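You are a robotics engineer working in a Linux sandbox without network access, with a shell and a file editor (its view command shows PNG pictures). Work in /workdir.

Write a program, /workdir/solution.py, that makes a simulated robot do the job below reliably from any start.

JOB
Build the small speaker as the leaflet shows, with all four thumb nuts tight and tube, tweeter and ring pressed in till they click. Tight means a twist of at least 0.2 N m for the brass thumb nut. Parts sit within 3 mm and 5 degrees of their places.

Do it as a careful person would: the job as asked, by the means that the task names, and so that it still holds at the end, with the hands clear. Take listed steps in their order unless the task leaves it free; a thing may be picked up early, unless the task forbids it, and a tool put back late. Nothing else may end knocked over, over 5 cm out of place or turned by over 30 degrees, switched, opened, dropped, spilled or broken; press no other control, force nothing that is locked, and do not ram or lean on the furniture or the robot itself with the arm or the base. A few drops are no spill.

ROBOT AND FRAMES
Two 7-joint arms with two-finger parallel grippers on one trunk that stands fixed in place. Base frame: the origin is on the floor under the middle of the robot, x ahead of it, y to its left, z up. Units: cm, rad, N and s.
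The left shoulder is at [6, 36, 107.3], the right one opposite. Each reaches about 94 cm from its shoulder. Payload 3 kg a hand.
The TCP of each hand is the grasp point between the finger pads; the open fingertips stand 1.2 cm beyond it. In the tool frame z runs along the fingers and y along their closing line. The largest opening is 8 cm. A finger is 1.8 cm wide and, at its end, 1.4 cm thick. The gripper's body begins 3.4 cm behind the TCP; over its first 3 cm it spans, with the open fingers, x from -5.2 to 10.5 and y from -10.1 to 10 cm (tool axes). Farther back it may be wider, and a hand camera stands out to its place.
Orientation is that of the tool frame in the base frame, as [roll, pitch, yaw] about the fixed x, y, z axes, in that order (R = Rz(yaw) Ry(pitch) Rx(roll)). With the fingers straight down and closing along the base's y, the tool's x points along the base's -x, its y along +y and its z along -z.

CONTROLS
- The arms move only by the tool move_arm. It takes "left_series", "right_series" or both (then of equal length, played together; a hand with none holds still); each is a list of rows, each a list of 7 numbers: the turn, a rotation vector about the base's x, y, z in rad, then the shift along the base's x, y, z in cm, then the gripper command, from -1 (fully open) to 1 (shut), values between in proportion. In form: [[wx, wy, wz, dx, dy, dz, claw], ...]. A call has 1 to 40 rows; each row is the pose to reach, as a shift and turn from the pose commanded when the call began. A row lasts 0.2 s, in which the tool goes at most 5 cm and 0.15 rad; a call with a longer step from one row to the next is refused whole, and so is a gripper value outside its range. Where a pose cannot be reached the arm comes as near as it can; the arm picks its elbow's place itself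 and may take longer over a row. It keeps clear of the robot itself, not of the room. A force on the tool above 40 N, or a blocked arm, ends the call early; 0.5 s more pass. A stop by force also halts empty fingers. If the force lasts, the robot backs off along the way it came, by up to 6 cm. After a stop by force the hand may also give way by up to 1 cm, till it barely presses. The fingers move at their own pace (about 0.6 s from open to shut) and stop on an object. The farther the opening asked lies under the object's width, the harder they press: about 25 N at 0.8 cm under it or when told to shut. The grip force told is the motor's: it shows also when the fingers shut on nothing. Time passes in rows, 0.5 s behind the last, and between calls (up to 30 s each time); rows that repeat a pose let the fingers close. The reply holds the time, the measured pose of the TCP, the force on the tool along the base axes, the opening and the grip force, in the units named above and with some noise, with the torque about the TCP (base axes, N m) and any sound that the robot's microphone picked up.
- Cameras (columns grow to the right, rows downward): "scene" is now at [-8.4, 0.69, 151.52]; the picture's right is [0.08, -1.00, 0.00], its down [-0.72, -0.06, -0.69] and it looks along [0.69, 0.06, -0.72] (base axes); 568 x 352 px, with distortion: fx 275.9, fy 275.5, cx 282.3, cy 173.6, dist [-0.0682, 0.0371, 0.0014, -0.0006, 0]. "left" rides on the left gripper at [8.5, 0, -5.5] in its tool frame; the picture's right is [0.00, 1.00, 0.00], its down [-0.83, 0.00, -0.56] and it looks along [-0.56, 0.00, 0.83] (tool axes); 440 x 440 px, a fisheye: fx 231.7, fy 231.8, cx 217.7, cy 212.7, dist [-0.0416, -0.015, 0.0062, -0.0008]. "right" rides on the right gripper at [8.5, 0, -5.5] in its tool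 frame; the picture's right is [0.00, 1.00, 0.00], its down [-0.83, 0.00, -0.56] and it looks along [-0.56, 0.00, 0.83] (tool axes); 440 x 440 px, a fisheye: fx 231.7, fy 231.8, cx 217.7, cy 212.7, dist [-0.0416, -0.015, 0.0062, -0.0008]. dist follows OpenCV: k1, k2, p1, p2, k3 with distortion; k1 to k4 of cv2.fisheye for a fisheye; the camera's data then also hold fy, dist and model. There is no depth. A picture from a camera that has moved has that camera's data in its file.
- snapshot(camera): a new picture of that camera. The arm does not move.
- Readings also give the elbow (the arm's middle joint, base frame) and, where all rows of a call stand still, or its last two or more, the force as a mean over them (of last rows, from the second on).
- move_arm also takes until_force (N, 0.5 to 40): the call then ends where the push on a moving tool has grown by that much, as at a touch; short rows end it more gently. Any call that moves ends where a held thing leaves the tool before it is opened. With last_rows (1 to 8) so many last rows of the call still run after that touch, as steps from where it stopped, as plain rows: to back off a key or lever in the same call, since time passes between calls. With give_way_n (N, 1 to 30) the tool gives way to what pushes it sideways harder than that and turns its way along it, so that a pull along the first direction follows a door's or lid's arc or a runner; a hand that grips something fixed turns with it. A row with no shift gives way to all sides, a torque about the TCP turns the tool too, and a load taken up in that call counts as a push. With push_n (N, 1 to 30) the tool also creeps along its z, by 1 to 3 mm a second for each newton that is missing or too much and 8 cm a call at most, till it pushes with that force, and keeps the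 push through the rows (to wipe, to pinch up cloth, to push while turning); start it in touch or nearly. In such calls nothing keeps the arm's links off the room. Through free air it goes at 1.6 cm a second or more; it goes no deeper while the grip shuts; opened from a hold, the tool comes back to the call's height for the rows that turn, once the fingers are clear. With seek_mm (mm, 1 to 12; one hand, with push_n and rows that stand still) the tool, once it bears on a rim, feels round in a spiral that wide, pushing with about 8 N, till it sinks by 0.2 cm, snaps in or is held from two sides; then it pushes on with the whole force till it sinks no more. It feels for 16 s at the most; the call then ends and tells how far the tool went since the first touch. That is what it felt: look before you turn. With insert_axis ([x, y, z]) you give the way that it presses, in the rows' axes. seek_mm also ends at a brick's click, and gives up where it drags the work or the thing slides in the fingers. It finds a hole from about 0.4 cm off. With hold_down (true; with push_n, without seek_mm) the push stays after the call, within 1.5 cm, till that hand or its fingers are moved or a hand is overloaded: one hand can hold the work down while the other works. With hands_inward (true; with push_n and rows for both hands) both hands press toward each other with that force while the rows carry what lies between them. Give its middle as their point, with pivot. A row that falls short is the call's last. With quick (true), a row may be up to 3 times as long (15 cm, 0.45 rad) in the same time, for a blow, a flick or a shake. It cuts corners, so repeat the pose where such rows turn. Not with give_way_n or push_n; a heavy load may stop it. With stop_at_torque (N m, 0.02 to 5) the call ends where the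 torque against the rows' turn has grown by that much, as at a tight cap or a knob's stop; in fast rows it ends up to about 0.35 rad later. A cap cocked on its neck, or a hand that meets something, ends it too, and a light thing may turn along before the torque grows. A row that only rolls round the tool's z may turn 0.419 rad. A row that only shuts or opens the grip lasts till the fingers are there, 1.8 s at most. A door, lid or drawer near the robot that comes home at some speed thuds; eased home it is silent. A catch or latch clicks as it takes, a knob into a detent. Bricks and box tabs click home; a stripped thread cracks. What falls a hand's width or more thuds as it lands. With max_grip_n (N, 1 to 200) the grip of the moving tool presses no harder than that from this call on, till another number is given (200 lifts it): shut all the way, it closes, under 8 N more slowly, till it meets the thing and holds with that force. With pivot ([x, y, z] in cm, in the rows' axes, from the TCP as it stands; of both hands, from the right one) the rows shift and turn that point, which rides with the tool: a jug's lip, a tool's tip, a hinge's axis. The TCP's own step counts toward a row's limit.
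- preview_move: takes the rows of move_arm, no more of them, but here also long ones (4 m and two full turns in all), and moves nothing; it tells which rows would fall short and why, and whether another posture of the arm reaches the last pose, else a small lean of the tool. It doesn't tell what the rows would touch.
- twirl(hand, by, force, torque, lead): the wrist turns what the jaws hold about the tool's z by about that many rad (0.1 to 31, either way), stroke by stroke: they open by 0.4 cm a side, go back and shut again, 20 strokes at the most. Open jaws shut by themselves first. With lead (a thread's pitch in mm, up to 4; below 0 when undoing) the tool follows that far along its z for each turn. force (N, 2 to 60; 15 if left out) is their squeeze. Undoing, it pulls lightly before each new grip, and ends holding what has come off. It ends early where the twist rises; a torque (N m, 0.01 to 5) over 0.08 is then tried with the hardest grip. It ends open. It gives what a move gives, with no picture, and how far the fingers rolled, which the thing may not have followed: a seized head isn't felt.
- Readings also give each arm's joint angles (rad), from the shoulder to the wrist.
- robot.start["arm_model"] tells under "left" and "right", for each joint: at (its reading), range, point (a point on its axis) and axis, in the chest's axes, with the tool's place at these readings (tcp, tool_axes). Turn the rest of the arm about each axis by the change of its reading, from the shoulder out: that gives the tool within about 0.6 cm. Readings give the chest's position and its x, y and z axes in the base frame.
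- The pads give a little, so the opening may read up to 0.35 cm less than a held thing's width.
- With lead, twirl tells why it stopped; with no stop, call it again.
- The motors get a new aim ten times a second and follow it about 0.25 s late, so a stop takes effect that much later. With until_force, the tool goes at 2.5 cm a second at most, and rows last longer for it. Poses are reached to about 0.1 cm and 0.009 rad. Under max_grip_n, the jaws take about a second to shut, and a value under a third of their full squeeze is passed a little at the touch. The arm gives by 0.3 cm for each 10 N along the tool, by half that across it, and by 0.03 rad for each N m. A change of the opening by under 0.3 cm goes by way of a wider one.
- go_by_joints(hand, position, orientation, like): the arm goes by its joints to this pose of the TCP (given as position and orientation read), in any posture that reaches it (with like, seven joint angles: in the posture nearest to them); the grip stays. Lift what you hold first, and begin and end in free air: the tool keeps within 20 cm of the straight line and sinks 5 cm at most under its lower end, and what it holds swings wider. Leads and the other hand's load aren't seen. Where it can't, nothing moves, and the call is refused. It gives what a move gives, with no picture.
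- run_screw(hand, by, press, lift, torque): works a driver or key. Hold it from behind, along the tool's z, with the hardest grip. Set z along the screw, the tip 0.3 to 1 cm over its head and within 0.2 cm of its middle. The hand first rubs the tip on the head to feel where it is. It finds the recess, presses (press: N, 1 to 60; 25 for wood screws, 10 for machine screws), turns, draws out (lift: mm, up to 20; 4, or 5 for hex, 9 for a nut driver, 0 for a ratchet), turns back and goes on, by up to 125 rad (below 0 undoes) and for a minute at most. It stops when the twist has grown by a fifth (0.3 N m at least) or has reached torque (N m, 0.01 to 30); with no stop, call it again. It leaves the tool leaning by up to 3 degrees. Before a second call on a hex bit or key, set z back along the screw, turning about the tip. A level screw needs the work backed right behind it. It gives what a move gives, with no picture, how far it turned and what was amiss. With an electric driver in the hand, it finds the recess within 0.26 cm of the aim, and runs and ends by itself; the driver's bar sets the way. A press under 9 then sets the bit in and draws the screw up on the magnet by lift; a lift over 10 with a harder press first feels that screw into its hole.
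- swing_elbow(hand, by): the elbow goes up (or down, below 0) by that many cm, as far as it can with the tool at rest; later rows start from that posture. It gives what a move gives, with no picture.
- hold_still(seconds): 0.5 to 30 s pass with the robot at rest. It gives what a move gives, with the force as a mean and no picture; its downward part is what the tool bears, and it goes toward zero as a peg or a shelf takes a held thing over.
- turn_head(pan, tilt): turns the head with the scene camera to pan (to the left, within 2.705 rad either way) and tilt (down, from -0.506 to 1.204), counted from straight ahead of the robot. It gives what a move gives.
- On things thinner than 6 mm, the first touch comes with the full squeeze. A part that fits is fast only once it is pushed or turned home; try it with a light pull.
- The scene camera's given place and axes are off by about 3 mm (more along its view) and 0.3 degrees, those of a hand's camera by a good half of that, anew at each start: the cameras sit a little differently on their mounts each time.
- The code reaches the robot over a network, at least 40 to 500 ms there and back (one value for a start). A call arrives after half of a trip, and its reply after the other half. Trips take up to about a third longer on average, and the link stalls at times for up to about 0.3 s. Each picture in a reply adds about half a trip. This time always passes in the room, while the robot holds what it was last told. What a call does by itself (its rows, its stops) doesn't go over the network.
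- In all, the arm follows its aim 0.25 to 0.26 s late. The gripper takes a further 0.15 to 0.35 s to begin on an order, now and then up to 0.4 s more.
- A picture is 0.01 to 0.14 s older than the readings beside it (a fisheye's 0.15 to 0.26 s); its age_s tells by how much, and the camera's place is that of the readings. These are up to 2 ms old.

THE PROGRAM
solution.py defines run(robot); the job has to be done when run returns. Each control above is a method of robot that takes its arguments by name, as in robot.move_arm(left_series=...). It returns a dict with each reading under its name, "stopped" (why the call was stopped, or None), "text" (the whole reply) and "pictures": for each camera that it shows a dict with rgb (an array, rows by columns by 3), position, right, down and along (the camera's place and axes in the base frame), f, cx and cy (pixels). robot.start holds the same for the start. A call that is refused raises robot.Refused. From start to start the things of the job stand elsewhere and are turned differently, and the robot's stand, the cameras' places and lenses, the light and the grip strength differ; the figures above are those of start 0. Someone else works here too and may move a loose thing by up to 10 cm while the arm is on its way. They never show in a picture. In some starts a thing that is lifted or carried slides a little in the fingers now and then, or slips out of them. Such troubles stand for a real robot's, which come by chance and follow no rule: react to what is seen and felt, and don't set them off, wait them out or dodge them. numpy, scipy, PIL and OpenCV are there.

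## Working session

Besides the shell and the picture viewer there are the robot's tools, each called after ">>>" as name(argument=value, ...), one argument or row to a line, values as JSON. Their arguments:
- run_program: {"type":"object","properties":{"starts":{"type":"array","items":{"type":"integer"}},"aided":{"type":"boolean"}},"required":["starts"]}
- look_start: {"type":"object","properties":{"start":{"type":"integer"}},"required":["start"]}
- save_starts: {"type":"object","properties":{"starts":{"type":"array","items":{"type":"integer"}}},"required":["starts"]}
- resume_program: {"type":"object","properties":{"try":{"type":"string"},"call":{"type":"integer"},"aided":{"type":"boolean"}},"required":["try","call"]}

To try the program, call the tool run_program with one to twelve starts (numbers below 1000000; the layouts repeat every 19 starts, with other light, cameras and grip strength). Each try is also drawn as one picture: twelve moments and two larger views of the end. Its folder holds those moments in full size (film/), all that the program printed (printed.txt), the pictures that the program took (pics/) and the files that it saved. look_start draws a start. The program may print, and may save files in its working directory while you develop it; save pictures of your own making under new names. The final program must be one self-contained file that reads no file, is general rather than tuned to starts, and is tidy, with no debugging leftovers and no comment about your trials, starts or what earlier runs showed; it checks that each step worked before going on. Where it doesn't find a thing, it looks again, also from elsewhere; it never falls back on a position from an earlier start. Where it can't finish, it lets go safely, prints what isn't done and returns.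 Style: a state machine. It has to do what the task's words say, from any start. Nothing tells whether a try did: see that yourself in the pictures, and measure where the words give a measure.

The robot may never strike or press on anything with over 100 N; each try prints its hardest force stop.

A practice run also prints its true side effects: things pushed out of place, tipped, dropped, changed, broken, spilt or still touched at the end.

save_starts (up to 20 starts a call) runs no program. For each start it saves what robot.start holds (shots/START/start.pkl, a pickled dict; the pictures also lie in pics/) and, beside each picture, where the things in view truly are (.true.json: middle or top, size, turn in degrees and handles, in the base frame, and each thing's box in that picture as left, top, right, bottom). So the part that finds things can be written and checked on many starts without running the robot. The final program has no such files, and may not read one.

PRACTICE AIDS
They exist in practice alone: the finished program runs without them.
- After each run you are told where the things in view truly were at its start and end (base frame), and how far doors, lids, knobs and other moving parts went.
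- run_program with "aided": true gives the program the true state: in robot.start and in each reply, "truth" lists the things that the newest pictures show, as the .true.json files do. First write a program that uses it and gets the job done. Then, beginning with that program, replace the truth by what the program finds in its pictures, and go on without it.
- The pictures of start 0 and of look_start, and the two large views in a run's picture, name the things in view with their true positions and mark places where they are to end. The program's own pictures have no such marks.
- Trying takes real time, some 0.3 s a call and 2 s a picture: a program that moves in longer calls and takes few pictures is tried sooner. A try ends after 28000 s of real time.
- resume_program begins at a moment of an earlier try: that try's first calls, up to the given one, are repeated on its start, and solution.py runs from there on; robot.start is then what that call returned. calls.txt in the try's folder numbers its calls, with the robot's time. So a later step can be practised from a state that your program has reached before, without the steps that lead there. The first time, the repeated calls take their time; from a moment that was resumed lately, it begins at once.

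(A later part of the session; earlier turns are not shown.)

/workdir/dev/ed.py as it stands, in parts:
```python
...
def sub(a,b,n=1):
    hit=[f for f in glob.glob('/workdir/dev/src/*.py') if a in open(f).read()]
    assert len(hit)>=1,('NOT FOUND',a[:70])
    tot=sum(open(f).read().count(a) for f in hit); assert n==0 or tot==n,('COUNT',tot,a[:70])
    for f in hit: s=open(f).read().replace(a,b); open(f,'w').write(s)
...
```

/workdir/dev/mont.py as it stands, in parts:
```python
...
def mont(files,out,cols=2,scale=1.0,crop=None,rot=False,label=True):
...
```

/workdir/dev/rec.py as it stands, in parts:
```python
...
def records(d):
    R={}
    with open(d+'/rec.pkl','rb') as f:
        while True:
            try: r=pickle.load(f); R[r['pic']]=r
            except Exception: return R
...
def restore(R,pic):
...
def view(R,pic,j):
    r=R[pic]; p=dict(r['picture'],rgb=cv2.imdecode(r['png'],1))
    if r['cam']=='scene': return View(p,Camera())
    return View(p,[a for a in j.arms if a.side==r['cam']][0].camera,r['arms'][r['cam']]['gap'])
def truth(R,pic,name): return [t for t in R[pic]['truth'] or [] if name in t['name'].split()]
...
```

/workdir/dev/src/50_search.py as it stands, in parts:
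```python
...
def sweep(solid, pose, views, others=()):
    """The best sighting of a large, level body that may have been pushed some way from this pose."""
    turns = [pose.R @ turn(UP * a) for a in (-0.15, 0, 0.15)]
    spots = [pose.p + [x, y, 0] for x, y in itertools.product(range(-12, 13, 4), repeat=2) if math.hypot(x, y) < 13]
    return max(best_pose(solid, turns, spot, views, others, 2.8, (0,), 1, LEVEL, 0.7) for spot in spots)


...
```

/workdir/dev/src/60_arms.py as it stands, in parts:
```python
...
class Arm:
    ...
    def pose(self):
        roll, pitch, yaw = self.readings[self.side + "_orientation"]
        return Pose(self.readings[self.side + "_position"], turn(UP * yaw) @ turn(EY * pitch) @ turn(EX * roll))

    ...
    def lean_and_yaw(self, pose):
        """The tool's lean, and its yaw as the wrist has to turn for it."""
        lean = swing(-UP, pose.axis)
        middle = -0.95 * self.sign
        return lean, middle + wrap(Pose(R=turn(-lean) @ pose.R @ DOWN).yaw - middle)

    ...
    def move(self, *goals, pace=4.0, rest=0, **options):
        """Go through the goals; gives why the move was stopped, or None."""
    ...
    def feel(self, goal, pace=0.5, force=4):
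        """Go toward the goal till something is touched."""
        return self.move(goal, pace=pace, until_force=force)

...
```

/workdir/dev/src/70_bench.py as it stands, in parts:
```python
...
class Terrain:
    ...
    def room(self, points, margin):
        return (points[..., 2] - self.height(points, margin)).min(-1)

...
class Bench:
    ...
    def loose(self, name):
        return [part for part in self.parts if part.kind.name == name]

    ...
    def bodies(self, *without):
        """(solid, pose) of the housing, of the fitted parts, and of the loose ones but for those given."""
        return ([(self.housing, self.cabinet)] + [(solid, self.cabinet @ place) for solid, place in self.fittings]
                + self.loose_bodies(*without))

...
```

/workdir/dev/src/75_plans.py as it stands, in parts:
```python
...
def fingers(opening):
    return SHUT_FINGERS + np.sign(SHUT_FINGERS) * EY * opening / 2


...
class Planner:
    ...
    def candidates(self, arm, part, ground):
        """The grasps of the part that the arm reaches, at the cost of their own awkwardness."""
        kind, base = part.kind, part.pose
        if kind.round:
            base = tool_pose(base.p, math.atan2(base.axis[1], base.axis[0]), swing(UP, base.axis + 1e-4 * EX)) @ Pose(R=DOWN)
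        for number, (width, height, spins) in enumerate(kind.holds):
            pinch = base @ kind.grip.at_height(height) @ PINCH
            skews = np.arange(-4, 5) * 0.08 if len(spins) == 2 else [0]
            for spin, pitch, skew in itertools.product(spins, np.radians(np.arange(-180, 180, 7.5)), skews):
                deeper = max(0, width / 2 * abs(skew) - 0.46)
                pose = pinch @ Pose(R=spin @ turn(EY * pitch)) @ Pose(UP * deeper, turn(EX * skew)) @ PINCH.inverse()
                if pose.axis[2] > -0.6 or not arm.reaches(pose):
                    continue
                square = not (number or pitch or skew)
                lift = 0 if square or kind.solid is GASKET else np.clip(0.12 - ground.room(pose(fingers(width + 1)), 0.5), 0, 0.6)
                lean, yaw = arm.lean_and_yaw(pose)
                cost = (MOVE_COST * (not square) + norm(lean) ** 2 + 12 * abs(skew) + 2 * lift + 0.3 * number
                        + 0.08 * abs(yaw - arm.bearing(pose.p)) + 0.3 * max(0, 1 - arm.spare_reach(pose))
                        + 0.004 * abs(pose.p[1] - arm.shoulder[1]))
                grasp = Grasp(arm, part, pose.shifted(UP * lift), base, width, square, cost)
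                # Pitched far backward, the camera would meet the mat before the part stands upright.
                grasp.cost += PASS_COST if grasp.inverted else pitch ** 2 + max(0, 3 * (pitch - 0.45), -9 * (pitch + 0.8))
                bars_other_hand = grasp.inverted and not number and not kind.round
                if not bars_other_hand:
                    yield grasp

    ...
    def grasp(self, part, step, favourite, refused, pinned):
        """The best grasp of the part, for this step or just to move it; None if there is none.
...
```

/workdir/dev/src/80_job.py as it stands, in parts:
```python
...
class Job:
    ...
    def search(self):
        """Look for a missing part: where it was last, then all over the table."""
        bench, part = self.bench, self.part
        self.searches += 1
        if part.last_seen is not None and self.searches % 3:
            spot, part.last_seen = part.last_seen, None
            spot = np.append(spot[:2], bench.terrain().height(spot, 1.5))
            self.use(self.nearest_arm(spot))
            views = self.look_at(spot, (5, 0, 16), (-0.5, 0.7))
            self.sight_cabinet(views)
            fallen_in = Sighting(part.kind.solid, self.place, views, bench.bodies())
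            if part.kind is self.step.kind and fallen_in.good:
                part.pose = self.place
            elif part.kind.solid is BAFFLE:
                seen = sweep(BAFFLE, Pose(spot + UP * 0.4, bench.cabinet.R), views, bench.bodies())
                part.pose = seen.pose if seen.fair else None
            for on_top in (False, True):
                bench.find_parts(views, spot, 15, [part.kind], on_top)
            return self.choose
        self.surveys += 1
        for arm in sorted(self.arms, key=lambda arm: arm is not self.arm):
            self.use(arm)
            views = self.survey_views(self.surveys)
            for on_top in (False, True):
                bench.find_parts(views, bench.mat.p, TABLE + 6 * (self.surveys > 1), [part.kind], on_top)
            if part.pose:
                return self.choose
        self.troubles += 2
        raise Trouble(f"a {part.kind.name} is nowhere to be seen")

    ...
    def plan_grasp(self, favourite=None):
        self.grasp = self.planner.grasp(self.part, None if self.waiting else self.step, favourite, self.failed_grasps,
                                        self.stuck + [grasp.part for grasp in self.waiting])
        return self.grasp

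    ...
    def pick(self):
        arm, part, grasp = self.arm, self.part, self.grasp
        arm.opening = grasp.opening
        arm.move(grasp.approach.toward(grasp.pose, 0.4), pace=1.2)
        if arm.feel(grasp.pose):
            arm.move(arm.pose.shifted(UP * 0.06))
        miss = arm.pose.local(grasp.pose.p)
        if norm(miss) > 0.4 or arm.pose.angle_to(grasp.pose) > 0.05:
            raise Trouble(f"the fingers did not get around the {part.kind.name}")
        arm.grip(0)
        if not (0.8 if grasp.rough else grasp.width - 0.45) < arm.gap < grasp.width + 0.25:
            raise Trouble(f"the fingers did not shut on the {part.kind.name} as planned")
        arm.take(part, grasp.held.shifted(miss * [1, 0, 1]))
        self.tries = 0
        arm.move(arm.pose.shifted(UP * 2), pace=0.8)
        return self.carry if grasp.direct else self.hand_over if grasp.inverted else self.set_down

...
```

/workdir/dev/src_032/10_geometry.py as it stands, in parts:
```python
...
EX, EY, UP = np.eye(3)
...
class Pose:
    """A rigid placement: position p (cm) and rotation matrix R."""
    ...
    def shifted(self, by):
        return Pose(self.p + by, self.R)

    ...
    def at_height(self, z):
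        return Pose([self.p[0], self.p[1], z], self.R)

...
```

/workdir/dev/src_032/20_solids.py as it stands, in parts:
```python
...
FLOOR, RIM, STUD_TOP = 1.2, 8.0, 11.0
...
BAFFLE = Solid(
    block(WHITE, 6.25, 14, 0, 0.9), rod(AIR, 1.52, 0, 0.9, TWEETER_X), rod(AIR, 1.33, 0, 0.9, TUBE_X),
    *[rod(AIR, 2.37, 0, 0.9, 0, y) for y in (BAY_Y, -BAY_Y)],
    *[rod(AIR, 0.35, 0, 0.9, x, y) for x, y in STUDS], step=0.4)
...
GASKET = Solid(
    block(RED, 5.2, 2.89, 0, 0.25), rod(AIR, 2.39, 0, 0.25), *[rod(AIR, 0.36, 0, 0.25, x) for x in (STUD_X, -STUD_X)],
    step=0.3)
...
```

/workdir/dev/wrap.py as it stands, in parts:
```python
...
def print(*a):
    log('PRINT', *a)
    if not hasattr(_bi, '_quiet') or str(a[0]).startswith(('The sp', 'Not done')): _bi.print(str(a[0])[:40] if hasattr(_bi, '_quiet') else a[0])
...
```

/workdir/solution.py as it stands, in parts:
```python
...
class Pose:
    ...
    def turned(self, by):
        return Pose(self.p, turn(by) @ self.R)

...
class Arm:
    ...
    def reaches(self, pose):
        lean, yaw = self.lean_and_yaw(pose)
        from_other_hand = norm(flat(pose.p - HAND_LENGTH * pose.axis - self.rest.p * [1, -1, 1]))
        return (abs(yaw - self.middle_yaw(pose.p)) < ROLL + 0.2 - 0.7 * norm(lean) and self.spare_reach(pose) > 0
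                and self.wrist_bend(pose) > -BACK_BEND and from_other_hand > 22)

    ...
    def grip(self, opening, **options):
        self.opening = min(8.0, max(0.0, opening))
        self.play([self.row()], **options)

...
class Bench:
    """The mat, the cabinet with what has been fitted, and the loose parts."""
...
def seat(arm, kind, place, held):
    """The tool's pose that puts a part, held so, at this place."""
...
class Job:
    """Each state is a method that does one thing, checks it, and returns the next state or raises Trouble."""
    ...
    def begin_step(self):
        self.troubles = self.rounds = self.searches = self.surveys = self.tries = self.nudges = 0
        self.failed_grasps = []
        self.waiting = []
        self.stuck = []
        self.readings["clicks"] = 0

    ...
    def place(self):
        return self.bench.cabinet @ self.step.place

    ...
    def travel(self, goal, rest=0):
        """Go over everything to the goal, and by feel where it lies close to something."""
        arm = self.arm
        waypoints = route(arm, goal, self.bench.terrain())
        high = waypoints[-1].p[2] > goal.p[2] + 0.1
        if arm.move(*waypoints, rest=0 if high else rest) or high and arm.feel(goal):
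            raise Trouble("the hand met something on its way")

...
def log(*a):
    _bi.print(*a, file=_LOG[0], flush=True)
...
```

```bash
cd /workdir; grep -n -i "stop" runs/037_start400/log.txt | cut -c1-250 | head; cat runs/037_start400/printed.txt; cat dev/src/50_search.py
```

```text
98:   64 t146 move_ l[7][ 0.    0.   -0.    0.    0.01 -2.    1.  ] until_force=3 -> [61.18 15.76 75.97] F[-0.1 -0.7 -0.3] T0.02 gap2.46/25 j7 0.15 sp7 STOP stopped in row 7 (left hand): the force on the tool changed by as much as was asked; the comm
125:   80 t178 move_ r[15][-0.   0.   0.   0.   0.  -7.3  1. ] until_force=4 -> [ 77.14 -10.    77.59] F[0.  0.3 0.5] T-0.01 gap2.50/25 j7 0.54 sp5 STOP stopped in row 15 (right hand): the force on the tool changed by as much as was asked; the comman
236:   147 t294 move_ r[14][ 0.    0.   -0.   -0.    0.01 -3.91  1.  ] until_force=4 -> [71.94 -4.97 83.18] F[-0.5  0.6 -0.3] T0.00 gap1.96/25 j7 -0.82 sp9 STOP stopped in row 14 (right hand): the force on the tool changed by as much as was asked; th
267:   165 t323 move_ r[10][-0. -0. -0. -0.  0. -3.  1.] until_force=4 -> [ 77.12 -13.45  83.94] F[-0.8  0.3  0.5] T0.05 gap5.71/25 j7 0.48 sp5 STOP stopped in row 10 (right hand): the force on the tool changed by as much as was asked; the commanded 
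296:   183 t354 move_ l[7][-0.   -0.   -0.   -0.01 -0.   -2.    1.  ] until_force=3 -> [64.18 23.29 75.49] F[ 0.   0.1 -0.3] T0.05 gap5.68/25 j7 0.39 sp4 STOP stopped in row 7 (left hand): the force on the tool changed by as much as was asked; the co
312:   192 t368 move_ l[6][-0.  -0.   0.   0.   0.  -3.  -0.9] until_force=4 -> [64.03 23.42 75.02] F[-1.3 -0.3  0.5] T0.01 gap7.57/0 j7 0.37 sp3 STOP stopped in row 6 (left hand): the force on the tool passed its limit at 40 N (the readings are from
313:   193 t368 move_ l[1][ 0.    0.    0.    0.    0.    0.06 -0.9 ] -> [64.02 23.39 75.15] F[-0.6 -1.3  0.4] T0.01 gap7.57/0 j7 0.36 sp3   stops so far: 1, the hardest at 40 N
314:   194 t370 move_ l[1][0. 0. 0. 0. 0. 0. 1.] -> [64.01 23.39 75.13] F[ 0.9 -0.8 -0.1] T-0.02 gap5.70/25 j7 0.36 sp3   stops so far: 1, the hardest at 40 N
315:   195 t371 move_ l[3][-0.   -0.   -0.   -0.02 -0.02  2.01  1.  ] -> [64.04 23.42 77.13] F[-0.6 -0.5 -0.3] T-0.01 gap5.70/25 j7 0.36 sp3   stops so far: 1, the hardest at 40 N
317:   196 t374 move_ l[10][  0.     0.    -0.01  13.18 -19.81  10.62   1.  ] -> [77.2   3.53 87.71] F[ 0.2 -0.2  1.3] T0.01 gap5.70/25 j7 0.49 sp2   stops so far: 1, the hardest at 40 N
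The speaker is built.
# ---------------------------------------------------------------- finding things

ANY_SPIN = [turn(UP * k * math.pi / 8) for k in range(16)]
LENGTHWISE, CROSSWISE = ANY_SPIN[::8], ANY_SPIN[4::8]


class Kind:
    """A kind of part: its shape, its telling colour, how it is gripped and how it can lie.

    Its holds are (width, height, spins) of the proper grip, then of spare ones that serve to set it upright."""

    def __init__(self, name, solid, colour, width, grip_z, lies=None, entry=0.0, period=math.pi, spare=()):
        self.name = name
        self.solid = solid
        self.colour = colour
        self.width = width
        self.grip = Pose(UP * grip_z, DOWN)
        self.holds = [(width, grip_z, LENGTHWISE if lies else ANY_SPIN), *spare]
        self.entry = entry
        self.period = period
        self.round = lies is None
        spins = [turn(UP * a) for a in np.radians(np.arange(0, 360, 30 if self.round else 15))]
        self.upright = spins[:1 if self.round else round(12 * period / math.pi)]
        if self.round:
            lies = [EY * math.radians(a) for a in (22, 44, 66, 88, 112, 145)]
        self.fallen = [spin @ turn(lie) for lie in lies for spin in spins]
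        if colour not in (RED, BLUE, WHITE):
            self.fallen += [spin @ turn(EY * math.pi) for spin in self.upright]


def face_points(view, solid, pose, others, count):
    """Evenly spread points of the solid that the view shows, their stuffs, and the area that each stands for."""
    eye = pose.local(view.pose.p)
    ahead = unit(solid.middle - eye)
    u = unit(np.cross(ahead, EX if abs(ahead[0]) < 0.8 else EY))
    axes = np.array([u, np.cross(ahead, u)])
    corners = np.array(list(itertools.product(*zip(solid.low, solid.high)))) - eye
    spread = corners @ axes.T / np.maximum(corners @ ahead, 1.0)[:, None]
    low, size = spread.min(0), np.ptp(spread, axis=0)
    run = (np.arange(count) + 0.5) / count
    rays = unit(ahead + (low + size * np.stack(np.meshgrid(run, run), -1).reshape(-1, 2)) @ axes)
    depth, stuff = solid.cast(eye, rays)
    hit = stuff != AIR
    points = pose(eye + rays[hit] * depth[hit, None])
    seen = view.shows(points, others)
    return points[seen], stuff[hit][seen], size.prod() * (norm(solid.middle - eye) / count) ** 2, int(hit.sum())


class Sighting:
    """How well the pictures bear out a solid at a pose."""

    def __init__(self, solid, pose, views, others=()):
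        self.pose = pose
        self.middle = pose(solid.middle)
        self.score = self.shown = 0.0
        edges, colours, hues = np.array([0, 3.0]), np.array([0, 3.0]), np.array([0, 12.0])
        for view in views:
            points, stuff, area, whole = face_points(view, solid, pose, others, 36)
            if not len(points):
                continue
            odds = look_up(view.odds, stuff, view.project(points)) / 100
            trace = Trace(view, solid, pose, others).measure(2)
            good, weight = trace.weight @ trace.support(), trace.weight.sum()
            self.score += area * odds.sum() + 1.5 * solid.step * (good - 0.35 * weight)
            self.shown += len(points) / whole
            edges += good, weight
            for count, among in ((colours, odds), (hues, odds[np.isin(stuff, VIVID)])):
                count += (among > -0.2).sum(), len(among)
        self.edges, self.colour, self.hue = (matching / whole for matching, whole in (edges, colours, hues))
        # Glare turns black to grey, so any two of the three signs will do.
        signs = sum((self.edges > 0.38, self.colour > 0.68, self.hue > 0.55))
        self.absent = self.shown > 0.4 and (self.edges < 0.2 or max(self.colour, self.hue) < 0.5)
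        self.fair = self.edges > 0.27 and signs > 1 and self.shown > 0.4
        self.good = self.edges > 0.55 and self.colour > 0.82 and self.shown > 0.6

    def __lt__(self, other):
        return self.score < other.score


def sight(solid, pose, views, others=(), belief=LOOSE):
    """The sighting of a solid that lies near this pose."""
    return Sighting(solid, fit(solid, pose, views, others, belief, (9, 5, 3, 2)), views, others)


def slide(solid, pose, views, others, shifts, grain):
    """The best of the given shifts of a pose, with a rough score."""
    total = np.zeros(len(shifts))
    middle = pose(solid.middle)
    for view in views:
        points, stuff, area, _ = face_points(view, solid, pose, others, 13)
        if not len(points):
            continue
        moves = (view.project(middle + shifts) - view.project(middle))[:, None].astype(np.float32)
        total += look_up(view.odds, stuff, view.project(points).astype(np.float32) + moves).sum(1) * area / 100
        trace = Trace(view, solid, pose, others)
        every = len(trace.points) // 70 + 1
        across = trace.across[::every]
        bins = np.round(np.arctan2(across[:, 1], across[:, 0]) * 8 / math.pi).astype(int) % 8
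        spread = max(1.0, 0.6 * grain * view.focus[0] / norm(middle - view.pose.p))
        worth = np.append(np.exp(-0.5 * (np.arange(255) / 4 / spread) ** 2) - 0.45, 0)
        gaps = look_up(view.gaps, bins, trace.pixels[::every].astype(np.float32) + moves)
        total += worth[gaps] @ trace.weight[::every] * 1.5 * solid.step * every
    return total.max(), pose.shifted(shifts[total.argmax()])


def resting(solid, R, spot):
    """The pose in which the solid, turned by R, has its middle over the spot and its lowest point level with it."""
    middle = R @ solid.middle
    return Pose(spot - [middle[0], middle[1], (solid.creases[0] @ R[2]).min()], R)


def overturned(solid, pose):
    return pose @ Pose(UP * solid.high[2], turn(EX * math.pi))


def best_pose(solid, turns, spot, views, others=(), radius=1.5, heights=(-0.5, 0.2), keep=4, belief=LOOSE, grain=0.3):
    """Try the solid in all these turns about a spot; the best sighting after fitting."""
    run = np.arange(-round(radius / grain), round(radius / grain) + 1) * grain
    shifts = np.array([s for s in itertools.product(run, run, heights) if math.hypot(s[0], s[1]) < radius + grain / 2])
    rough = sorted((slide(solid, resting(solid, R, spot), views, others, shifts, grain) for R in turns),
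                   key=lambda found: -found[0])
    return max(sight(solid, pose, views, others, belief) for _, pose in rough[:keep])


def sweep(solid, pose, views, others=()):
    """The best sighting of a large, level body that may have been pushed some way from this pose."""
    turns = [pose.R @ turn(UP * a) for a in (-0.15, 0, 0.15)]
    spots = [pose.p + [x, y, 0] for x, y in itertools.product(range(-12, 13, 4), repeat=2) if math.hypot(x, y) < 13]
    return max(best_pose(solid, turns, spot, views, others, 2.8, (0,), 1, LEVEL, 0.7) for spot in spots)


def identify(kind, spot, views, others=(), thorough=True):
    """How a part of this kind lies about the spot: upright, else in any way."""
    best = best_pose(kind.solid, kind.upright, spot, views, others, radius=1.8, keep=2)
    if thorough or not best.good:
        if best.colour > 0.6:
            spot = np.append(best.middle[:2], spot[2])
        other = best_pose(kind.solid, kind.upright + kind.fallen, spot, views, others, keep=6)
        if other.score > best.score + (0.03 * abs(best.score) if other.pose.tilt > 2.4 else 0):
            best = other
    return best


def blobs(kind, views, grid, open_ground, others=()):
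    """The points of a grid on the open ground where the pictures hint at this kind; best first."""
    solid = kind.solid
    size = (solid.high[0] + solid.high[1]) / 2
    points = grid.reshape(-1, 3) + UP * 0.7 * solid.high[2]
    total, count = np.zeros((len(points), 2)), np.full((len(points), 1), 0.3)
    for view in views:
        far = np.linalg.norm(points - view.pose.p, axis=1)
        seen = open_ground.ravel() & (far < 45)
        seen[seen] = view.shows(points[seen], others)
        pixels = view.project(points[seen])
        least = -60 if kind.colour == GREY else 0
        match = {stuff: look_up(view.odds, stuff, pixels) > least for stuff in set(solid.stuff) - {AIR}}
        hints = np.c_[np.any(list(match.values()), 0), match[kind.colour]].astype(float)
        if kind.colour not in VIVID:
            near = 4 * size * view.focus[0] / far[seen]
            hints[:, 1] *= (sum(look_up(view.gaps, k, pixels) < near for k in range(8)) / 8) ** 4
        total[seen] += hints
        count[seen] += 1
    shares = (total / count).reshape(*grid.shape[:2], 2)
    blur = 0.7 * size / norm(flat(grid[1, 0] - grid[0, 0]))
    heat = np.sqrt(cv2.GaussianBlur(shares, (0, 0), blur, borderType=cv2.BORDER_CONSTANT).prod(2))
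    peaks = (heat >= cv2.dilate(heat, np.ones((5, 5), np.uint8))) & (heat > 0.12)
    return list(grid[peaks][np.argsort(-heat[peaks])])


KINDS = {kind.name: kind for kind in (
    Kind("baffle", BAFFLE, WHITE, 2.05, 1.35, [EX * 0.3, EY * 0.15], entry=3.0, period=2 * math.pi),
    Kind("gasket", GASKET, RED, 5.8, 1.1, [EX * 0.5, EY * 0.3, EY * 0.8], entry=2.1),
    Kind("pad", PAD, BLUE, 4.8, 2.9, [EX * QUARTER, EY * QUARTER, EX * 0.6, EY * 0.6], entry=7.4,
         spare=[(5.8, 2.9, CROSSWISE)]),
    Kind("woofer", WOOFER, BLACK, 5.8, 4.6, [EX * 1.31, EY * 0.82], entry=3.4, spare=[(4.0, 1.8, ANY_SPIN[::2])]),
    Kind("ring", RING, ORANGE, 4.5, 1.5, entry=1.25),
    Kind("board", BOARD, OCHRE, 2.6, 2.2, [EX * 0.8, EY * 0.8, EX * 2.35, EY * 2.6], entry=6.4,
         spare=[(2.6, 2.2, ANY_SPIN), (5.8, 0.9, CROSSWISE), (6.0, 0.9, LENGTHWISE)]),
    Kind("tweeter", TWEETER, BLACK, 4.6, 3.05, entry=1.6, spare=[(2.9, 1.6, ANY_SPIN)]),
    Kind("nut", NUT, BRASS, 2.45, 1.7, entry=1.2),
    Kind("tube", TUBE, GREY, 3.6, 5.05, entry=3.6, spare=[(2.55, 2.4, ANY_SPIN)]),
)}
KINDS["baffle"].grip = standing([-5.24, 0, 0], QUARTER) @ KINDS["baffle"].grip
# Turns after which a part looks nearly the same.
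LOOK_ALIKE = {NUT: overturned(NUT, Pose()), RING: overturned(RING, Pose()), BAFFLE: standing([0, 0, 0], math.pi)}
```

```bash
cd /workdir; cat dev/src/60_arms.py; sed -n 286,313p runs/037_start400/log.txt | cut -c1-420 | sed -E 's/ +/ /g' | tail -4
```

```text
# ---------------------------------------------------------------- the arms

UPPER_ARM, FOREARM, HAND_LENGTH = 32.7, 39.3, 20.7
REACH = 71.2  # cm from the shoulder to the wrist, a little short of the stretched arm
BACK_BEND = 0.38  # rad that the wrist is asked to bend up from the forearm's line
GIVE = 0.05  # cm that the tool gives along its axis for each N
ROLL = 2.45  # rad that the last joint is asked to turn to either side
ELBOW_UP = [-0.1, -0.6, 0.0, 2.6, 0.0, 1.1, -0.1]  # joint angles of an arm at rest


class Trouble(Exception):
    """A step did not go as it should."""


def tool_pose(p, yaw=0.0, lean=(0, 0, 0)):
    """Fingers down, turned by yaw, then leaned by a level rotation vector."""
    return Pose(p, turn(lean) @ turn(UP * yaw) @ DOWN)


class Arm:
    """One arm with its gripper and its camera."""

    def __init__(self, robot, readings, side):
        self.robot = robot
        self.readings = readings
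        self.side = side
        self.sign = 1 if side == "left" else -1
        self.shoulder = np.array([6.0, 36.0 * self.sign, 107.3])
        self.camera = Camera()
        self.opening = 8.0
        self.load = None
        self.held = None
        self.held_gap = 0.0
        self.rest = tool_pose([42, 40 * self.sign, 108])
        self.aim = self.pose
        self.doubt = 0.5

    @property
    def pose(self):
        roll, pitch, yaw = self.readings[self.side + "_orientation"]
        return Pose(self.readings[self.side + "_position"], turn(UP * yaw) @ turn(EY * pitch) @ turn(EX * roll))

    @property
    def gap(self):
        return self.readings[self.side + "_finger_gap"]

    @property
    def force(self):
        return np.array(self.readings[self.side + "_force"], float)

    @property
    def twist(self):
        """The torque against a clockwise turn, as seen from above."""
        return self.readings[self.side + "_ft_torque"][2]

    @property
    def splay(self):
        """How far the elbow has drifted aside from the upright plane through shoulder and wrist."""
        return abs((self.readings[self.side + "_elbow"] - self.shoulder) @ self.outward(self.wrist(self.pose)))

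    def call(self, control, **arguments):
        reply = getattr(self.robot, control)(**arguments)
        self.readings.update((key, value) for key, value in reply.items() if key != "pictures")
        sounds = str(reply.get("heard", ""))
        self.readings["clicks"] += sounds.count("snap") - sounds.count("pop")
        if control == "move_arm":
            self.follow_aim(np.array(arguments[self.side + "_series"])[:, :6], reply["stopped"], arguments)
        if self.load and (self.gap < self.held_gap - 0.7 or "left the tool" in str(reply.get("stopped"))):
            part, self.load = self.load, None
            part.last_seen = self.pose.p
            raise Trouble(f"the {part.kind.name} slipped out of the fingers")
        return reply

    def follow_aim(self, rows, stopped, options):
        """Keep track of the commanded pose: rows count from it, and the measured pose scatters about it."""
        pose = self.pose
        steps = np.vstack(np.linspace(np.vstack([0 * rows[0], rows[:-1]]), rows, 16)) if stopped else rows[-1:]
        aim = min((self.aim.turned(step[:3]).shifted(step[3:]) for step in steps), key=pose.distance_to)
        if "push_n" in options:
            aim = aim.shifted(aim.axis * (aim.local(pose.p)[2] + GIVE * max(0, -self.force @ aim.axis)))
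        if "seek_mm" in options or "now the measured" in str(stopped) or pose.distance_to(aim) > 0.7:
            aim, self.doubt = pose, 0.5
        elif rows.any() and not stopped and norm(self.force) < 2.5:
            aim, self.doubt = aim.toward(pose, self.doubt), max(0.12, self.doubt / (1 + self.doubt))
        self.aim = aim

    def lean_and_yaw(self, pose):
        """The tool's lean, and its yaw as the wrist has to turn for it."""
        lean = swing(-UP, pose.axis)
        middle = -0.95 * self.sign
        return lean, middle + wrap(Pose(R=turn(-lean) @ pose.R @ DOWN).yaw - middle)

    def wrist(self, pose):
        """The place of the wrist's joint, which lies beside the tool's axis, toward the shoulder."""
        back = pose.p - HAND_LENGTH * pose.axis
        return back + 8.8 * unit((self.shoulder - back) @ (np.eye(3) - np.outer(pose.axis, pose.axis)))

    def spare_reach(self, pose):
        return REACH - np.linalg.norm(self.wrist(pose) - self.shoulder, axis=-1)

    def bearing(self, point):
        return math.atan2(point[1] - self.shoulder[1], point[0] - self.shoulder[0])

    def outward(self, point):
        """The axis of the lean that brings the wrist nearer to the shoulder."""
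        return np.cross(unit(flat(point - self.shoulder)), UP)

    def middle_yaw(self, point):
        """The tool's yaw at this point when the last joint stands in the middle of its range."""
        return self.bearing(point) - self.sign * math.pi / 4

    def wrist_bend(self, pose):
        """The angle from the forearm's line down to the tool's axis, with the elbow up."""
        line = self.wrist(pose) - self.shoulder
        span = norm(line)
        forearm = math.acos((span ** 2 + FOREARM ** 2 - UPPER_ARM ** 2) / (2 * FOREARM * span)) - math.asin(line[2] / span) + 0.21
        return math.atan2(-pose.axis[2], pose.axis @ unit(flat(line))) - forearm

    def reaches(self, pose):
        lean, yaw = self.lean_and_yaw(pose)
        from_other_hand = norm(flat(pose.p - HAND_LENGTH * pose.axis - self.rest.p * [1, -1, 1]))
        return (abs(yaw - self.middle_yaw(pose.p)) < ROLL + 0.2 - 0.7 * norm(lean) and self.spare_reach(pose) > 0
                and self.wrist_bend(pose) > -BACK_BEND and from_other_hand > 22)

    def within_reach(self, pose):
        while self.spare_reach(pose) < 1 and norm(flat(self.shoulder - pose.p)) > 30:
            pose = pose.shifted(unit(flat(self.shoulder - pose.p)))
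        return pose

    def way(self, start, goals, pace=4.0):
        """Poses from the start through the goals, one for each row."""
        poses = []
        for a, b in zip([start, *goals], goals):
            (lean_a, yaw_a), (lean_b, yaw_b) = self.lean_and_yaw(a), self.lean_and_yaw(b)
            angle = norm(lean_b - lean_a) + abs(yaw_b - yaw_a)
            count = max(1, math.ceil(max(norm(b.p - a.p) / pace, angle / min(0.14, pace / 8)) - 0.01))
            poses += [tool_pose(a.p + (b.p - a.p) * s, yaw_a + (yaw_b - yaw_a) * s, lean_a + (lean_b - lean_a) * s)
                      for s in np.arange(1, count + 1) / count]
        return poses

    def row(self, rotation=(0, 0, 0), shift=(0, 0, 0)):
        return [float(value) for value in (*rotation, *shift, 1 - self.opening / 4)]

    def rows(self, poses):
        """As many of the poses as one call takes."""
        start = self.aim
        near = itertools.takewhile(lambda pose: start.angle_to(pose) < 2.9, poses[:40])
        return [self.row(turn_of(pose.R @ start.R.T), pose.p - start.p) for pose in near]

    def play(self, rows, **options):
        return self.call("move_arm", **{self.side + "_series": rows}, **options)

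    def move(self, *goals, pace=4.0, rest=0, **options):
        """Go through the goals; gives why the move was stopped, or None."""
        poses = self.way(self.aim, goals, pace)
        poses += poses[-1:] * rest
        while True:
            rows = self.rows(poses)
            stopped = self.play(rows, **options)["stopped"]
            if not stopped and "push_n" not in options and self.pose.distance_to(poses[len(rows) - 1]) > 1:
                raise Trouble("the arm fell short of its goal")
            poses = self.way(self.aim, poses[len(rows):], pace)
            if stopped or not poses:
                return stopped

    def feel(self, goal, pace=0.5, force=4):
        """Go toward the goal till something is touched."""
        return self.move(goal, pace=pace, until_force=force)

    def raise_elbow(self):
        """At rest, turn the elbow back on top, where the shoulder has room to turn both ways."""
        with contextlib.suppress(self.robot.Refused):
            self.call("go_by_joints", hand=self.side, position=self.readings[self.side + "_position"],
                      orientation=self.readings[self.side + "_orientation"], like=ELBOW_UP)
            self.aim, self.doubt = self.pose, 0.5

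    def roll_rows(self, angle, step=0.4, shift=(0, 0, 0)):
        """Rows that turn the upright tool by this angle, clockwise as seen from above."""
        count = math.ceil(abs(angle) / step)
        return [self.row(-UP * angle * (k + 1) / count, shift) for k in range(count)]

    def grip(self, opening, **options):
        self.opening = min(8.0, max(0.0, opening))
        self.play([self.row()], **options)

    def take(self, part, held):
        self.load, self.held, self.held_gap, part.pose = part, held, self.gap, None

    def look(self):
        return View(self.call("snapshot", camera=self.side)["pictures"][self.side], self.camera, self.gap)


== pick [left gasket] t363 cpu55
 191 t366 move_ l[2][-0. -0. 0. 0.01 0.06 -2.01 -0.9 ] -> [64.08 23.34 77.88] F[-0.5 -0.2 -0.1] T0.04 gap7.57/0 j7 0.36 sp3 
 192 t368 move_ l[6][-0. -0. 0. 0. 0. -3. -0.9] until_force=4 -> [64.03 23.42 75.02] F[-1.3 -0.3 0.5] T0.01 gap7.57/0 j7 0.37 sp3 STOP stopped in row 6 (left hand): the force on the tool passed its limit at 40 N (the readings are from after the stop); the commanded pose is now the measured one stops so far: 1, the hardest at 40 N
 193 t368 move_ l[1][ 0. 0. 0. 0. 0. 0.06 -0.9 ] -> [64.02 23.39 75.15] F[-0.6 -1.3 0.4] T0.01 gap7.57/0 j7 0.36 sp3 stops so far: 1, the hardest at 40 N
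```

```bash
cd /workdir/dev; cat lib.py; cat ed.py; cat > t.py <<'E'
from rec import *
R=records('../runs/037_start409')
ims=[]
for p in (40,41,56,72):
    ims.append(cv2.imdecode(R[p]['png'],1)[...,::-1].copy())
    print(p,[ (t['name'],{k:v for k,v in t.items() if k!='name'}) for t in truth(R,p,'baffle')])
mont(ims,'/tmp/m.png',2)
E
OMP_NUM_THREADS=1 python t.py
```

```text
import glob as _g, pickle, time
exec(compile(''.join(open(f).read() for f in sorted(_g.glob('/workdir/dev/src/*.py'))),'SRC','exec'))
np.set_printoptions(precision=3,suppress=True,linewidth=200)
from scipy.spatial.transform import Rotation
from mont import mont
def draw(view,bodies,others=(),size=300,pad=10,text='',crop=None):
    T=[Trace(view,s,p,others).measure(2) for s,p in bodies]
    px=view.project(bodies[0][1](bodies[0][0].creases[0])); px=np.clip(px,0,view.rgb.shape[1::-1]); c=(px.min(0)+px.max(0))/2; h=(px.max(0)-px.min(0)).max()/2+pad
    if crop: c=np.array(crop[:2]);h=crop[2]
    k=size/2/h*(-1 if view.fisheye else 1); M=np.array([[k,0,size/2-k*c[0]],[0,k,size/2-k*c[1]]])
    im=cv2.warpAffine((255*(view.rgb[:,:,::-1]/255)**0.75).astype(np.uint8),M,(size,size),flags=cv2.INTER_CUBIC)
    for t in T:
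        for q,s in zip(t.pixels@M[:,:2].T+M[:,2],t.support()):
            u,v=int(round(q[0])),int(round(q[1]))
            if 0<=u<size and 0<=v<size: im[v:v+2,u:u+1]=(0,255,0) if s>0.4 else (255,0,255)
    cv2.putText(im,text,(2,11),0,0.4,(0,255,255))
    return im
import glob
def sub(a,b,n=1):
    hit=[f for f in glob.glob('/workdir/dev/src/*.py') if a in open(f).read()]
    assert len(hit)>=1,('NOT FOUND',a[:70])
    tot=sum(open(f).read().count(a) for f in hit); assert n==0 or tot==n,('COUNT',tot,a[:70])
    for f in hit: s=open(f).read().replace(a,b); open(f,'w').write(s)
def span(a,z,b):
    hit=[f for f in glob.glob('/workdir/dev/src/*.py') if a in open(f).read()]
    assert len(hit)==1,('FILES',hit,a[:70]); s=open(hit[0]).read(); assert s.count(a)==1,('MANY',a[:70])
    i=s.index(a); j=s.index(z,i+len(a)) if z else len(s); open(hit[0],'w').write(s[:i]+b+s[j:])
40 [('speaker baffle', {'centre': [73.5, -2.9, 85.2], 'size': [28.0, 12.5, 0.9], 'yaw': -91.0, 'tilt': 0, 'foot_top_z': [84.8, 85.7]})]
41 [('speaker baffle', {'centre': [73.5, -2.9, 85.2], 'size': [28.0, 12.5, 0.9], 'yaw': -91.0, 'tilt': 0, 'foot_top_z': [84.8, 85.7]})]
56 [('speaker baffle', {'centre': [73.5, -2.9, 85.2], 'size': [28.0, 12.5, 0.9], 'yaw': -91.0, 'tilt': 0, 'foot_top_z': [84.8, 85.7]})]
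72 [('speaker baffle', {'centre': [73.5, -2.9, 85.2], 'size': [28.0, 12.5, 0.9], 'yaw': -91.0, 'tilt': 0, 'foot_top_z': [84.8, 85.7]})]
```

```bash
cd /workdir/dev; cp -r src src_037; cat > e.py <<'E'
from ed import *
sub("""                lift = 0 if square or kind.solid is GASKET else np.clip(0.12 - ground.room(pose(fingers(width + 1)), 0.5), 0, 0.6)
""","""                lift = 0 if square else np.clip(hover - ground.room(pose(fingers(width + 1)), 0.5), 0, 0.6)
""")
sub("""        kind, base = part.kind, part.pose
        if kind.round:""","""        kind, base = part.kind, part.pose
        hover = -0.1 if kind.solid is GASKET else 0.12  # of the fingertips over the ground
        if kind.round:""")
sub("""        if arm.feel(grasp.pose):
            arm.move(arm.pose.shifted(UP * 0.06))""","""        if arm.feel(grasp.pose, pace=0.2 if part.kind.solid is GASKET else 0.5):
            arm.move(arm.pose.shifted(UP * 0.06))""")
sub("""                seen = sweep(BAFFLE, Pose(spot + UP * 0.4, bench.cabinet.R), views, bench.bodies())
""","""                lying = [Pose(spot, bench.cabinet.R).at_height(bench.mat.p[2] + z) for z in (0.4, RIM, STUD_TOP)]
                seen = max(sweep(BAFFLE, pose, views, bench.bodies()) for pose in lying)
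""")
sub("[EX * 0.3, EY * 0.15], entry=3.0","[EX * 0.3, EY * 0.15, EY * 0.75], entry=3.0")
E
python e.py; cat > t.py <<'E'
from rec import *
R=records('../runs/037_start409')
j=restore(R,41); b=j.bench; V=[view(R,p,j) for p in (40,41)]
spot=np.array([66.82,-2.74,81.8])
t=time.time()
for z in (0.4,RIM,STUD_TOP):
    s=sweep(BAFFLE,Pose(spot,b.cabinet.R).at_height(b.mat.p[2]+z),V,b.bodies()); print(z,s.pose.p,s.pose.yaw,s.pose.tilt,s.score,s.edges,s.colour,s.fair,time.time()-t)
p=b.loose('baffle')[0]; p.pose=s.pose; j.part=p
g=j.plan_grasp(); print(g and (g.arm.side,g.pose.p,g.direct,g.cost,g.ready))
R=records('../runs/037_start404')
for pic in sorted(R)[66::6]:
    j=restore(R,pic); 
    if not j.part or not j.part.pose: continue
    g=j.plan_grasp(); print(pic,j.part.kind.name,j.part.pose.p,round(j.part.pose.yaw,2),g and (g.arm.side,g.pose.p,g.arm.lean_and_yaw(g.pose),g.direct,round(g.cost,1),g.ready,g.rough,(g.pose.R[:,1]), g.pose(fingers(6))[:,2].min()))
E
OMP_NUM_THREADS=1 python t.py
```

```text
0.4 [72.103 -2.128 73.907] -0.00371045744706104 0.00012900849654521029 97.14582659977515 0.8073467479032154 0.8042553191489362 True 2.9298017024993896
8.0 [73.584 -3.984 83.449] -0.015011774760989872 0.00017022298252113749 50.144901047091466 0.24295254379721617 0.9399117971334069 False 5.898658037185669
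11.0 [73.504 -2.945 84.785] -0.014265263801421731 0.0007737241132144063 364.08619260916635 0.7933230970202619 0.9945504087193461 True 9.051369190216064
('right', array([68.264, -2.87 , 86.133]), np.True_, np.float64(0.21792548450879048), True)
67 gasket [77.881 10.388 77.595] -1.94 ('left', array([77.671, 10.255, 78.599]), (array([-0.053, -0.109,  0.   ]), -2.062981273714108), np.False_, np.float64(4.2), True, False, array([ 0.875, -0.469,  0.121]), np.float64(76.8728574524358))
73 gasket [79.932  7.838 73.86 ] 2.53 ('left', array([79.896,  7.786, 75.336]), (array([ 0.066, -0.046,  0.   ]), -0.6098319398549983), np.False_, np.float64(7.8), False, False, array([0.571, 0.817, 0.08 ]), np.float64(73.7880620470643))
79 gasket [81.117  8.951 73.895] 2.43 ('left', array([81.048,  8.858, 75.582]), (array([ 0.118, -0.091,  0.   ]), -0.7144412426183411), np.False_, np.float64(7.8), True, False, array([0.648, 0.747, 0.148]), np.float64(73.73515754848323))
85 gasket [81.085  8.959 73.86 ] 2.43 ('left', array([81.006,  9.028, 75.065]), (array([-0.086, -0.099,  0.   ]), -0.7140078964191623), np.False_, np.float64(4.4), True, False, array([0.655, 0.756, 0.   ]), np.float64(73.75801018394131))
91 gasket [81.402  9.412 73.86 ] 2.42 ('left', array([81.324,  9.481, 75.065]), (array([-0.087, -0.098,  0.   ]), -0.7251174881441196), np.False_, np.float64(4.4), True, False, array([0.663, 0.748, 0.   ]), np.float64(73.75822905912138))
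97 gasket [82.725 10.503 73.876] 2.32 ('left', array([82.666, 10.582, 75.106]), (array([-0.098, -0.078,  0.   ]), -0.8204109394353984), np.False_, np.float64(4.7), True, False, array([ 0.732,  0.681, -0.009]), np.float64(73.76249036939528))
103 gasket [84.391 12.004 73.879] 2.3 ('left', array([84.26 , 12.157, 75.167]), (array([-0.194, -0.168,  0.   ]), -0.8441357966764576), np.False_, np.float64(8.9), False, False, array([ 0.748,  0.664, -0.004]), np.float64(73.76097393795521))
109 gasket [84.397 12.014 73.86 ] 2.3 ('left', array([84.26 , 12.169, 75.151]), (array([-0.196, -0.174,  0.   ]), -0.8452334382507358), np.False_, np.float64(8.9), False, False, array([ 0.748,  0.664, -0.   ]), np.float64(73.75943718755767))
```

```bash
cd /workdir/dev; cat > e.py <<'E'
from ed import *
sub("""                lift = 0 if square else np.clip(hover - ground.room(pose(fingers(width + 1)), 0.5), 0, 0.6)
""","""                lift = 0 if square or thin and skew else np.clip(hover - ground.room(pose(fingers(width + 1)), 0.5), 0, 0.6)
""")
sub("""        hover = -0.1 if kind.solid is GASKET else 0.12  # of the fingertips over the ground
""","""        thin = kind.solid is GASKET
        hover = -0.1 if thin else 0.12  # of the fingertips over the ground
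""")
E
python e.py; OMP_NUM_THREADS=1 python t.py | tail -8 | cut -c1-200; cat fakes.sh; cat build.py; cat xE.py
```

```text
67 gasket [77.881 10.388 77.595] -1.94 ('left', array([77.671, 10.255, 78.599]), (array([-0.053, -0.109,  0.   ]), -2.062981273714108), np.False_, np.float64(4.2), True, False, array([ 0.875, -0.469, 
73 gasket [79.932  7.838 73.86 ] 2.53 ('left', array([79.763,  7.957, 75.15 ]), (array([-0.15 , -0.215,  0.   ]), -0.6098324627646525), np.False_, np.float64(8.9), False, False, array([0.573, 0.82 , 0
79 gasket [81.117  8.951 73.895] 2.43 ('left', array([81.052,  9.023, 75.113]), (array([-0.089, -0.086,  0.   ]), -0.7130684813495705), np.False_, np.float64(8.6), False, False, array([ 0.655,  0.756,
85 gasket [81.085  8.959 73.86 ] 2.43 ('left', array([81.006,  9.028, 75.065]), (array([-0.086, -0.099,  0.   ]), -0.7140078964191623), np.False_, np.float64(4.4), True, False, array([0.655, 0.756, 0.
91 gasket [81.402  9.412 73.86 ] 2.42 ('left', array([81.324,  9.481, 75.065]), (array([-0.087, -0.098,  0.   ]), -0.7251174881441196), np.False_, np.float64(4.4), True, False, array([0.663, 0.748, 0.
97 gasket [82.725 10.503 73.876] 2.32 ('left', array([82.666, 10.582, 75.106]), (array([-0.098, -0.078,  0.   ]), -0.8204109394353984), np.False_, np.float64(4.7), True, False, array([ 0.732,  0.681, 
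103 gasket [84.391 12.004 73.879] 2.3 ('left', array([84.26 , 12.157, 75.167]), (array([-0.194, -0.168,  0.   ]), -0.8441357966764576), np.False_, np.float64(8.9), False, False, array([ 0.748,  0.664,
109 gasket [84.397 12.014 73.86 ] 2.3 ('left', array([84.26 , 12.169, 75.151]), (array([-0.196, -0.174,  0.   ]), -0.8452334382507358), np.False_, np.float64(8.9), False, False, array([ 0.748,  0.664,
#!/bin/bash
# fakes.sh "starts" [opts]
export OMP_NUM_THREADS=1 OPENBLAS_NUM_THREADS=1; cd /workdir/dev; S=$1; shift
echo $S | tr ' ' '\n' | xargs -P2 -I{} sh -c "timeout 700 python fake.py {} $* > /tmp/fake/out{}.txt 2>&1"
for i in $S; do tail -n +2 /tmp/fake/out$i.txt | uniq -c | cut -c6-130 | sed 's/^ 1 //' | tr '\n' ';'; echo " slides $(grep -c '== slide' /tmp/fake/$i/log.txt) setdowns $(grep -A3 '== set_down' /tmp/fake/$i/log.txt | grep -o 'load [a-z]*' | cut -c6- | tr '\n' ' ')"; done
import glob,sys
s=''.join(open(f).read() for f in sorted(glob.glob('/workdir/dev/src/*.py')))
if 'dev' in sys.argv: s+=open('/workdir/dev/wrap.py').read()+'_bi._quiet=1\n'+('_DROP=%s\n'%sys.argv[2] if sys.argv[2:] else '')
compile(s,'solution','exec'); open('/workdir/solution.py','w').write(s); print(len(s.split('\n')),'lines')

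_carry = Job.carry
def carry(self):
    arm, part = self.arm, self.arm.load; n = getattr(part, 'forced', 0); S = part.kind.solid
    plan = {'woofer': ['side', 'edge'], 'tweeter': ['edge'], 'tube': ['edge'], 'ring': ['edge']}.get(part.kind.name, [])
    if n < len(plan):
        part.forced = n + 1; rng = np.random.default_rng(int(abs(arm.pose.p[0] * 100 + arm.pose.p[1] * 10000))); T = self.bench.terrain()
        for k in range(3000):
            if plan[n] == 'side':
                spot = self.bench.mat([rng.uniform(-14, 14), arm.sign * rng.uniform(0, 40), 0])
                pose = tool_pose(spot + UP * 8.4, rng.uniform(-1.5, 1.5)) @ Pose(R=turn(EX * rng.choice([-1.1, 1.1])))
            else:
                at = [rng.uniform(-6, 6), arm.sign * rng.uniform(14, 15.2), RIM + 3] if rng.random() < 0.6 else [-rng.uniform(6.3, 7.5), arm.sign * rng.uniform(0, 14), RIM + 3]
                pose = tool_pose(self.bench.cabinet(at) + part.kind.grip.p, rng.uniform(-0.8, 0.8))
            if arm.reaches(pose) and arm.spare_reach(pose) > 1 and clearance(arm, pose, T, 8, 0.5) > 0.1 and T.room(pose(arm.held(S.creases[0])), 1) > 0.1:
                self.travel(pose); log('PRINT FORCED', plan[n], part.kind.name); part.last_seen = pose(arm.held.p); arm.load = None; arm.grip(8); arm.move(arm.pose.shifted(-3 * arm.pose.axis), pace=0.6)
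                self.begin_step()
                return self.choose
    return _carry(self)
Job.carry = carry
_binit = Bench.__init__
def _b2(self):
    _binit(self); self.steps = [s for s in self.steps if s.kind.name != 'nut']
Bench.__init__ = _b2
```

```bash
cd /workdir/dev; cat > xF.py <<'E'

_carry = Job.carry
def carry(self):
    arm, part = self.arm, self.arm.load; n = getattr(part, 'forced', 0); S = part.kind.solid
    if n < {'baffle': 2, 'gasket': 1}[part.kind.name]:
        part.forced = n + 1; rng = np.random.default_rng(int(abs(arm.pose.p[0] * 100 + arm.pose.p[1] * 10000)))
        goal = seat(arm, part.kind, self.place, arm.held).shifted(UP * (part.kind.entry + 2))
        for k in range(300):
            if S is BAFFLE: pose = goal.shifted([-rng.uniform(0, 12), rng.uniform(-2, 2), 0]).turned(UP * rng.uniform(-0.1, 0.1))
            else: pose = goal.shifted([rng.uniform(-2, 3), np.sign(self.step.place.p[1]) * rng.uniform(5, 14), 0]).turned(UP * rng.uniform(-0.5, 0.5))
            if arm.reaches(pose):
                self.travel(pose); log('PRINT FORCED', part.kind.name); part.last_seen = pose.p; arm.load = None; arm.grip(8 if S is GASKET else 3.3); arm.move(arm.pose.shifted(-3 * arm.pose.axis), pace=0.6)
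                self.begin_step()
                return self.choose
    return _carry(self)
Job.carry = carry
_binit = Bench.__init__
def _b2(self):
    _binit(self); self.steps = [s for s in self.steps if s.kind.name in ('baffle', 'gasket')]
Bench.__init__ = _b2
E
cd ..; python dev/build.py dev; cat dev/xF.py >> solution.py; python -c "compile(open('solution.py').read(),'s','exec')"
```

```text
2268 lines
```

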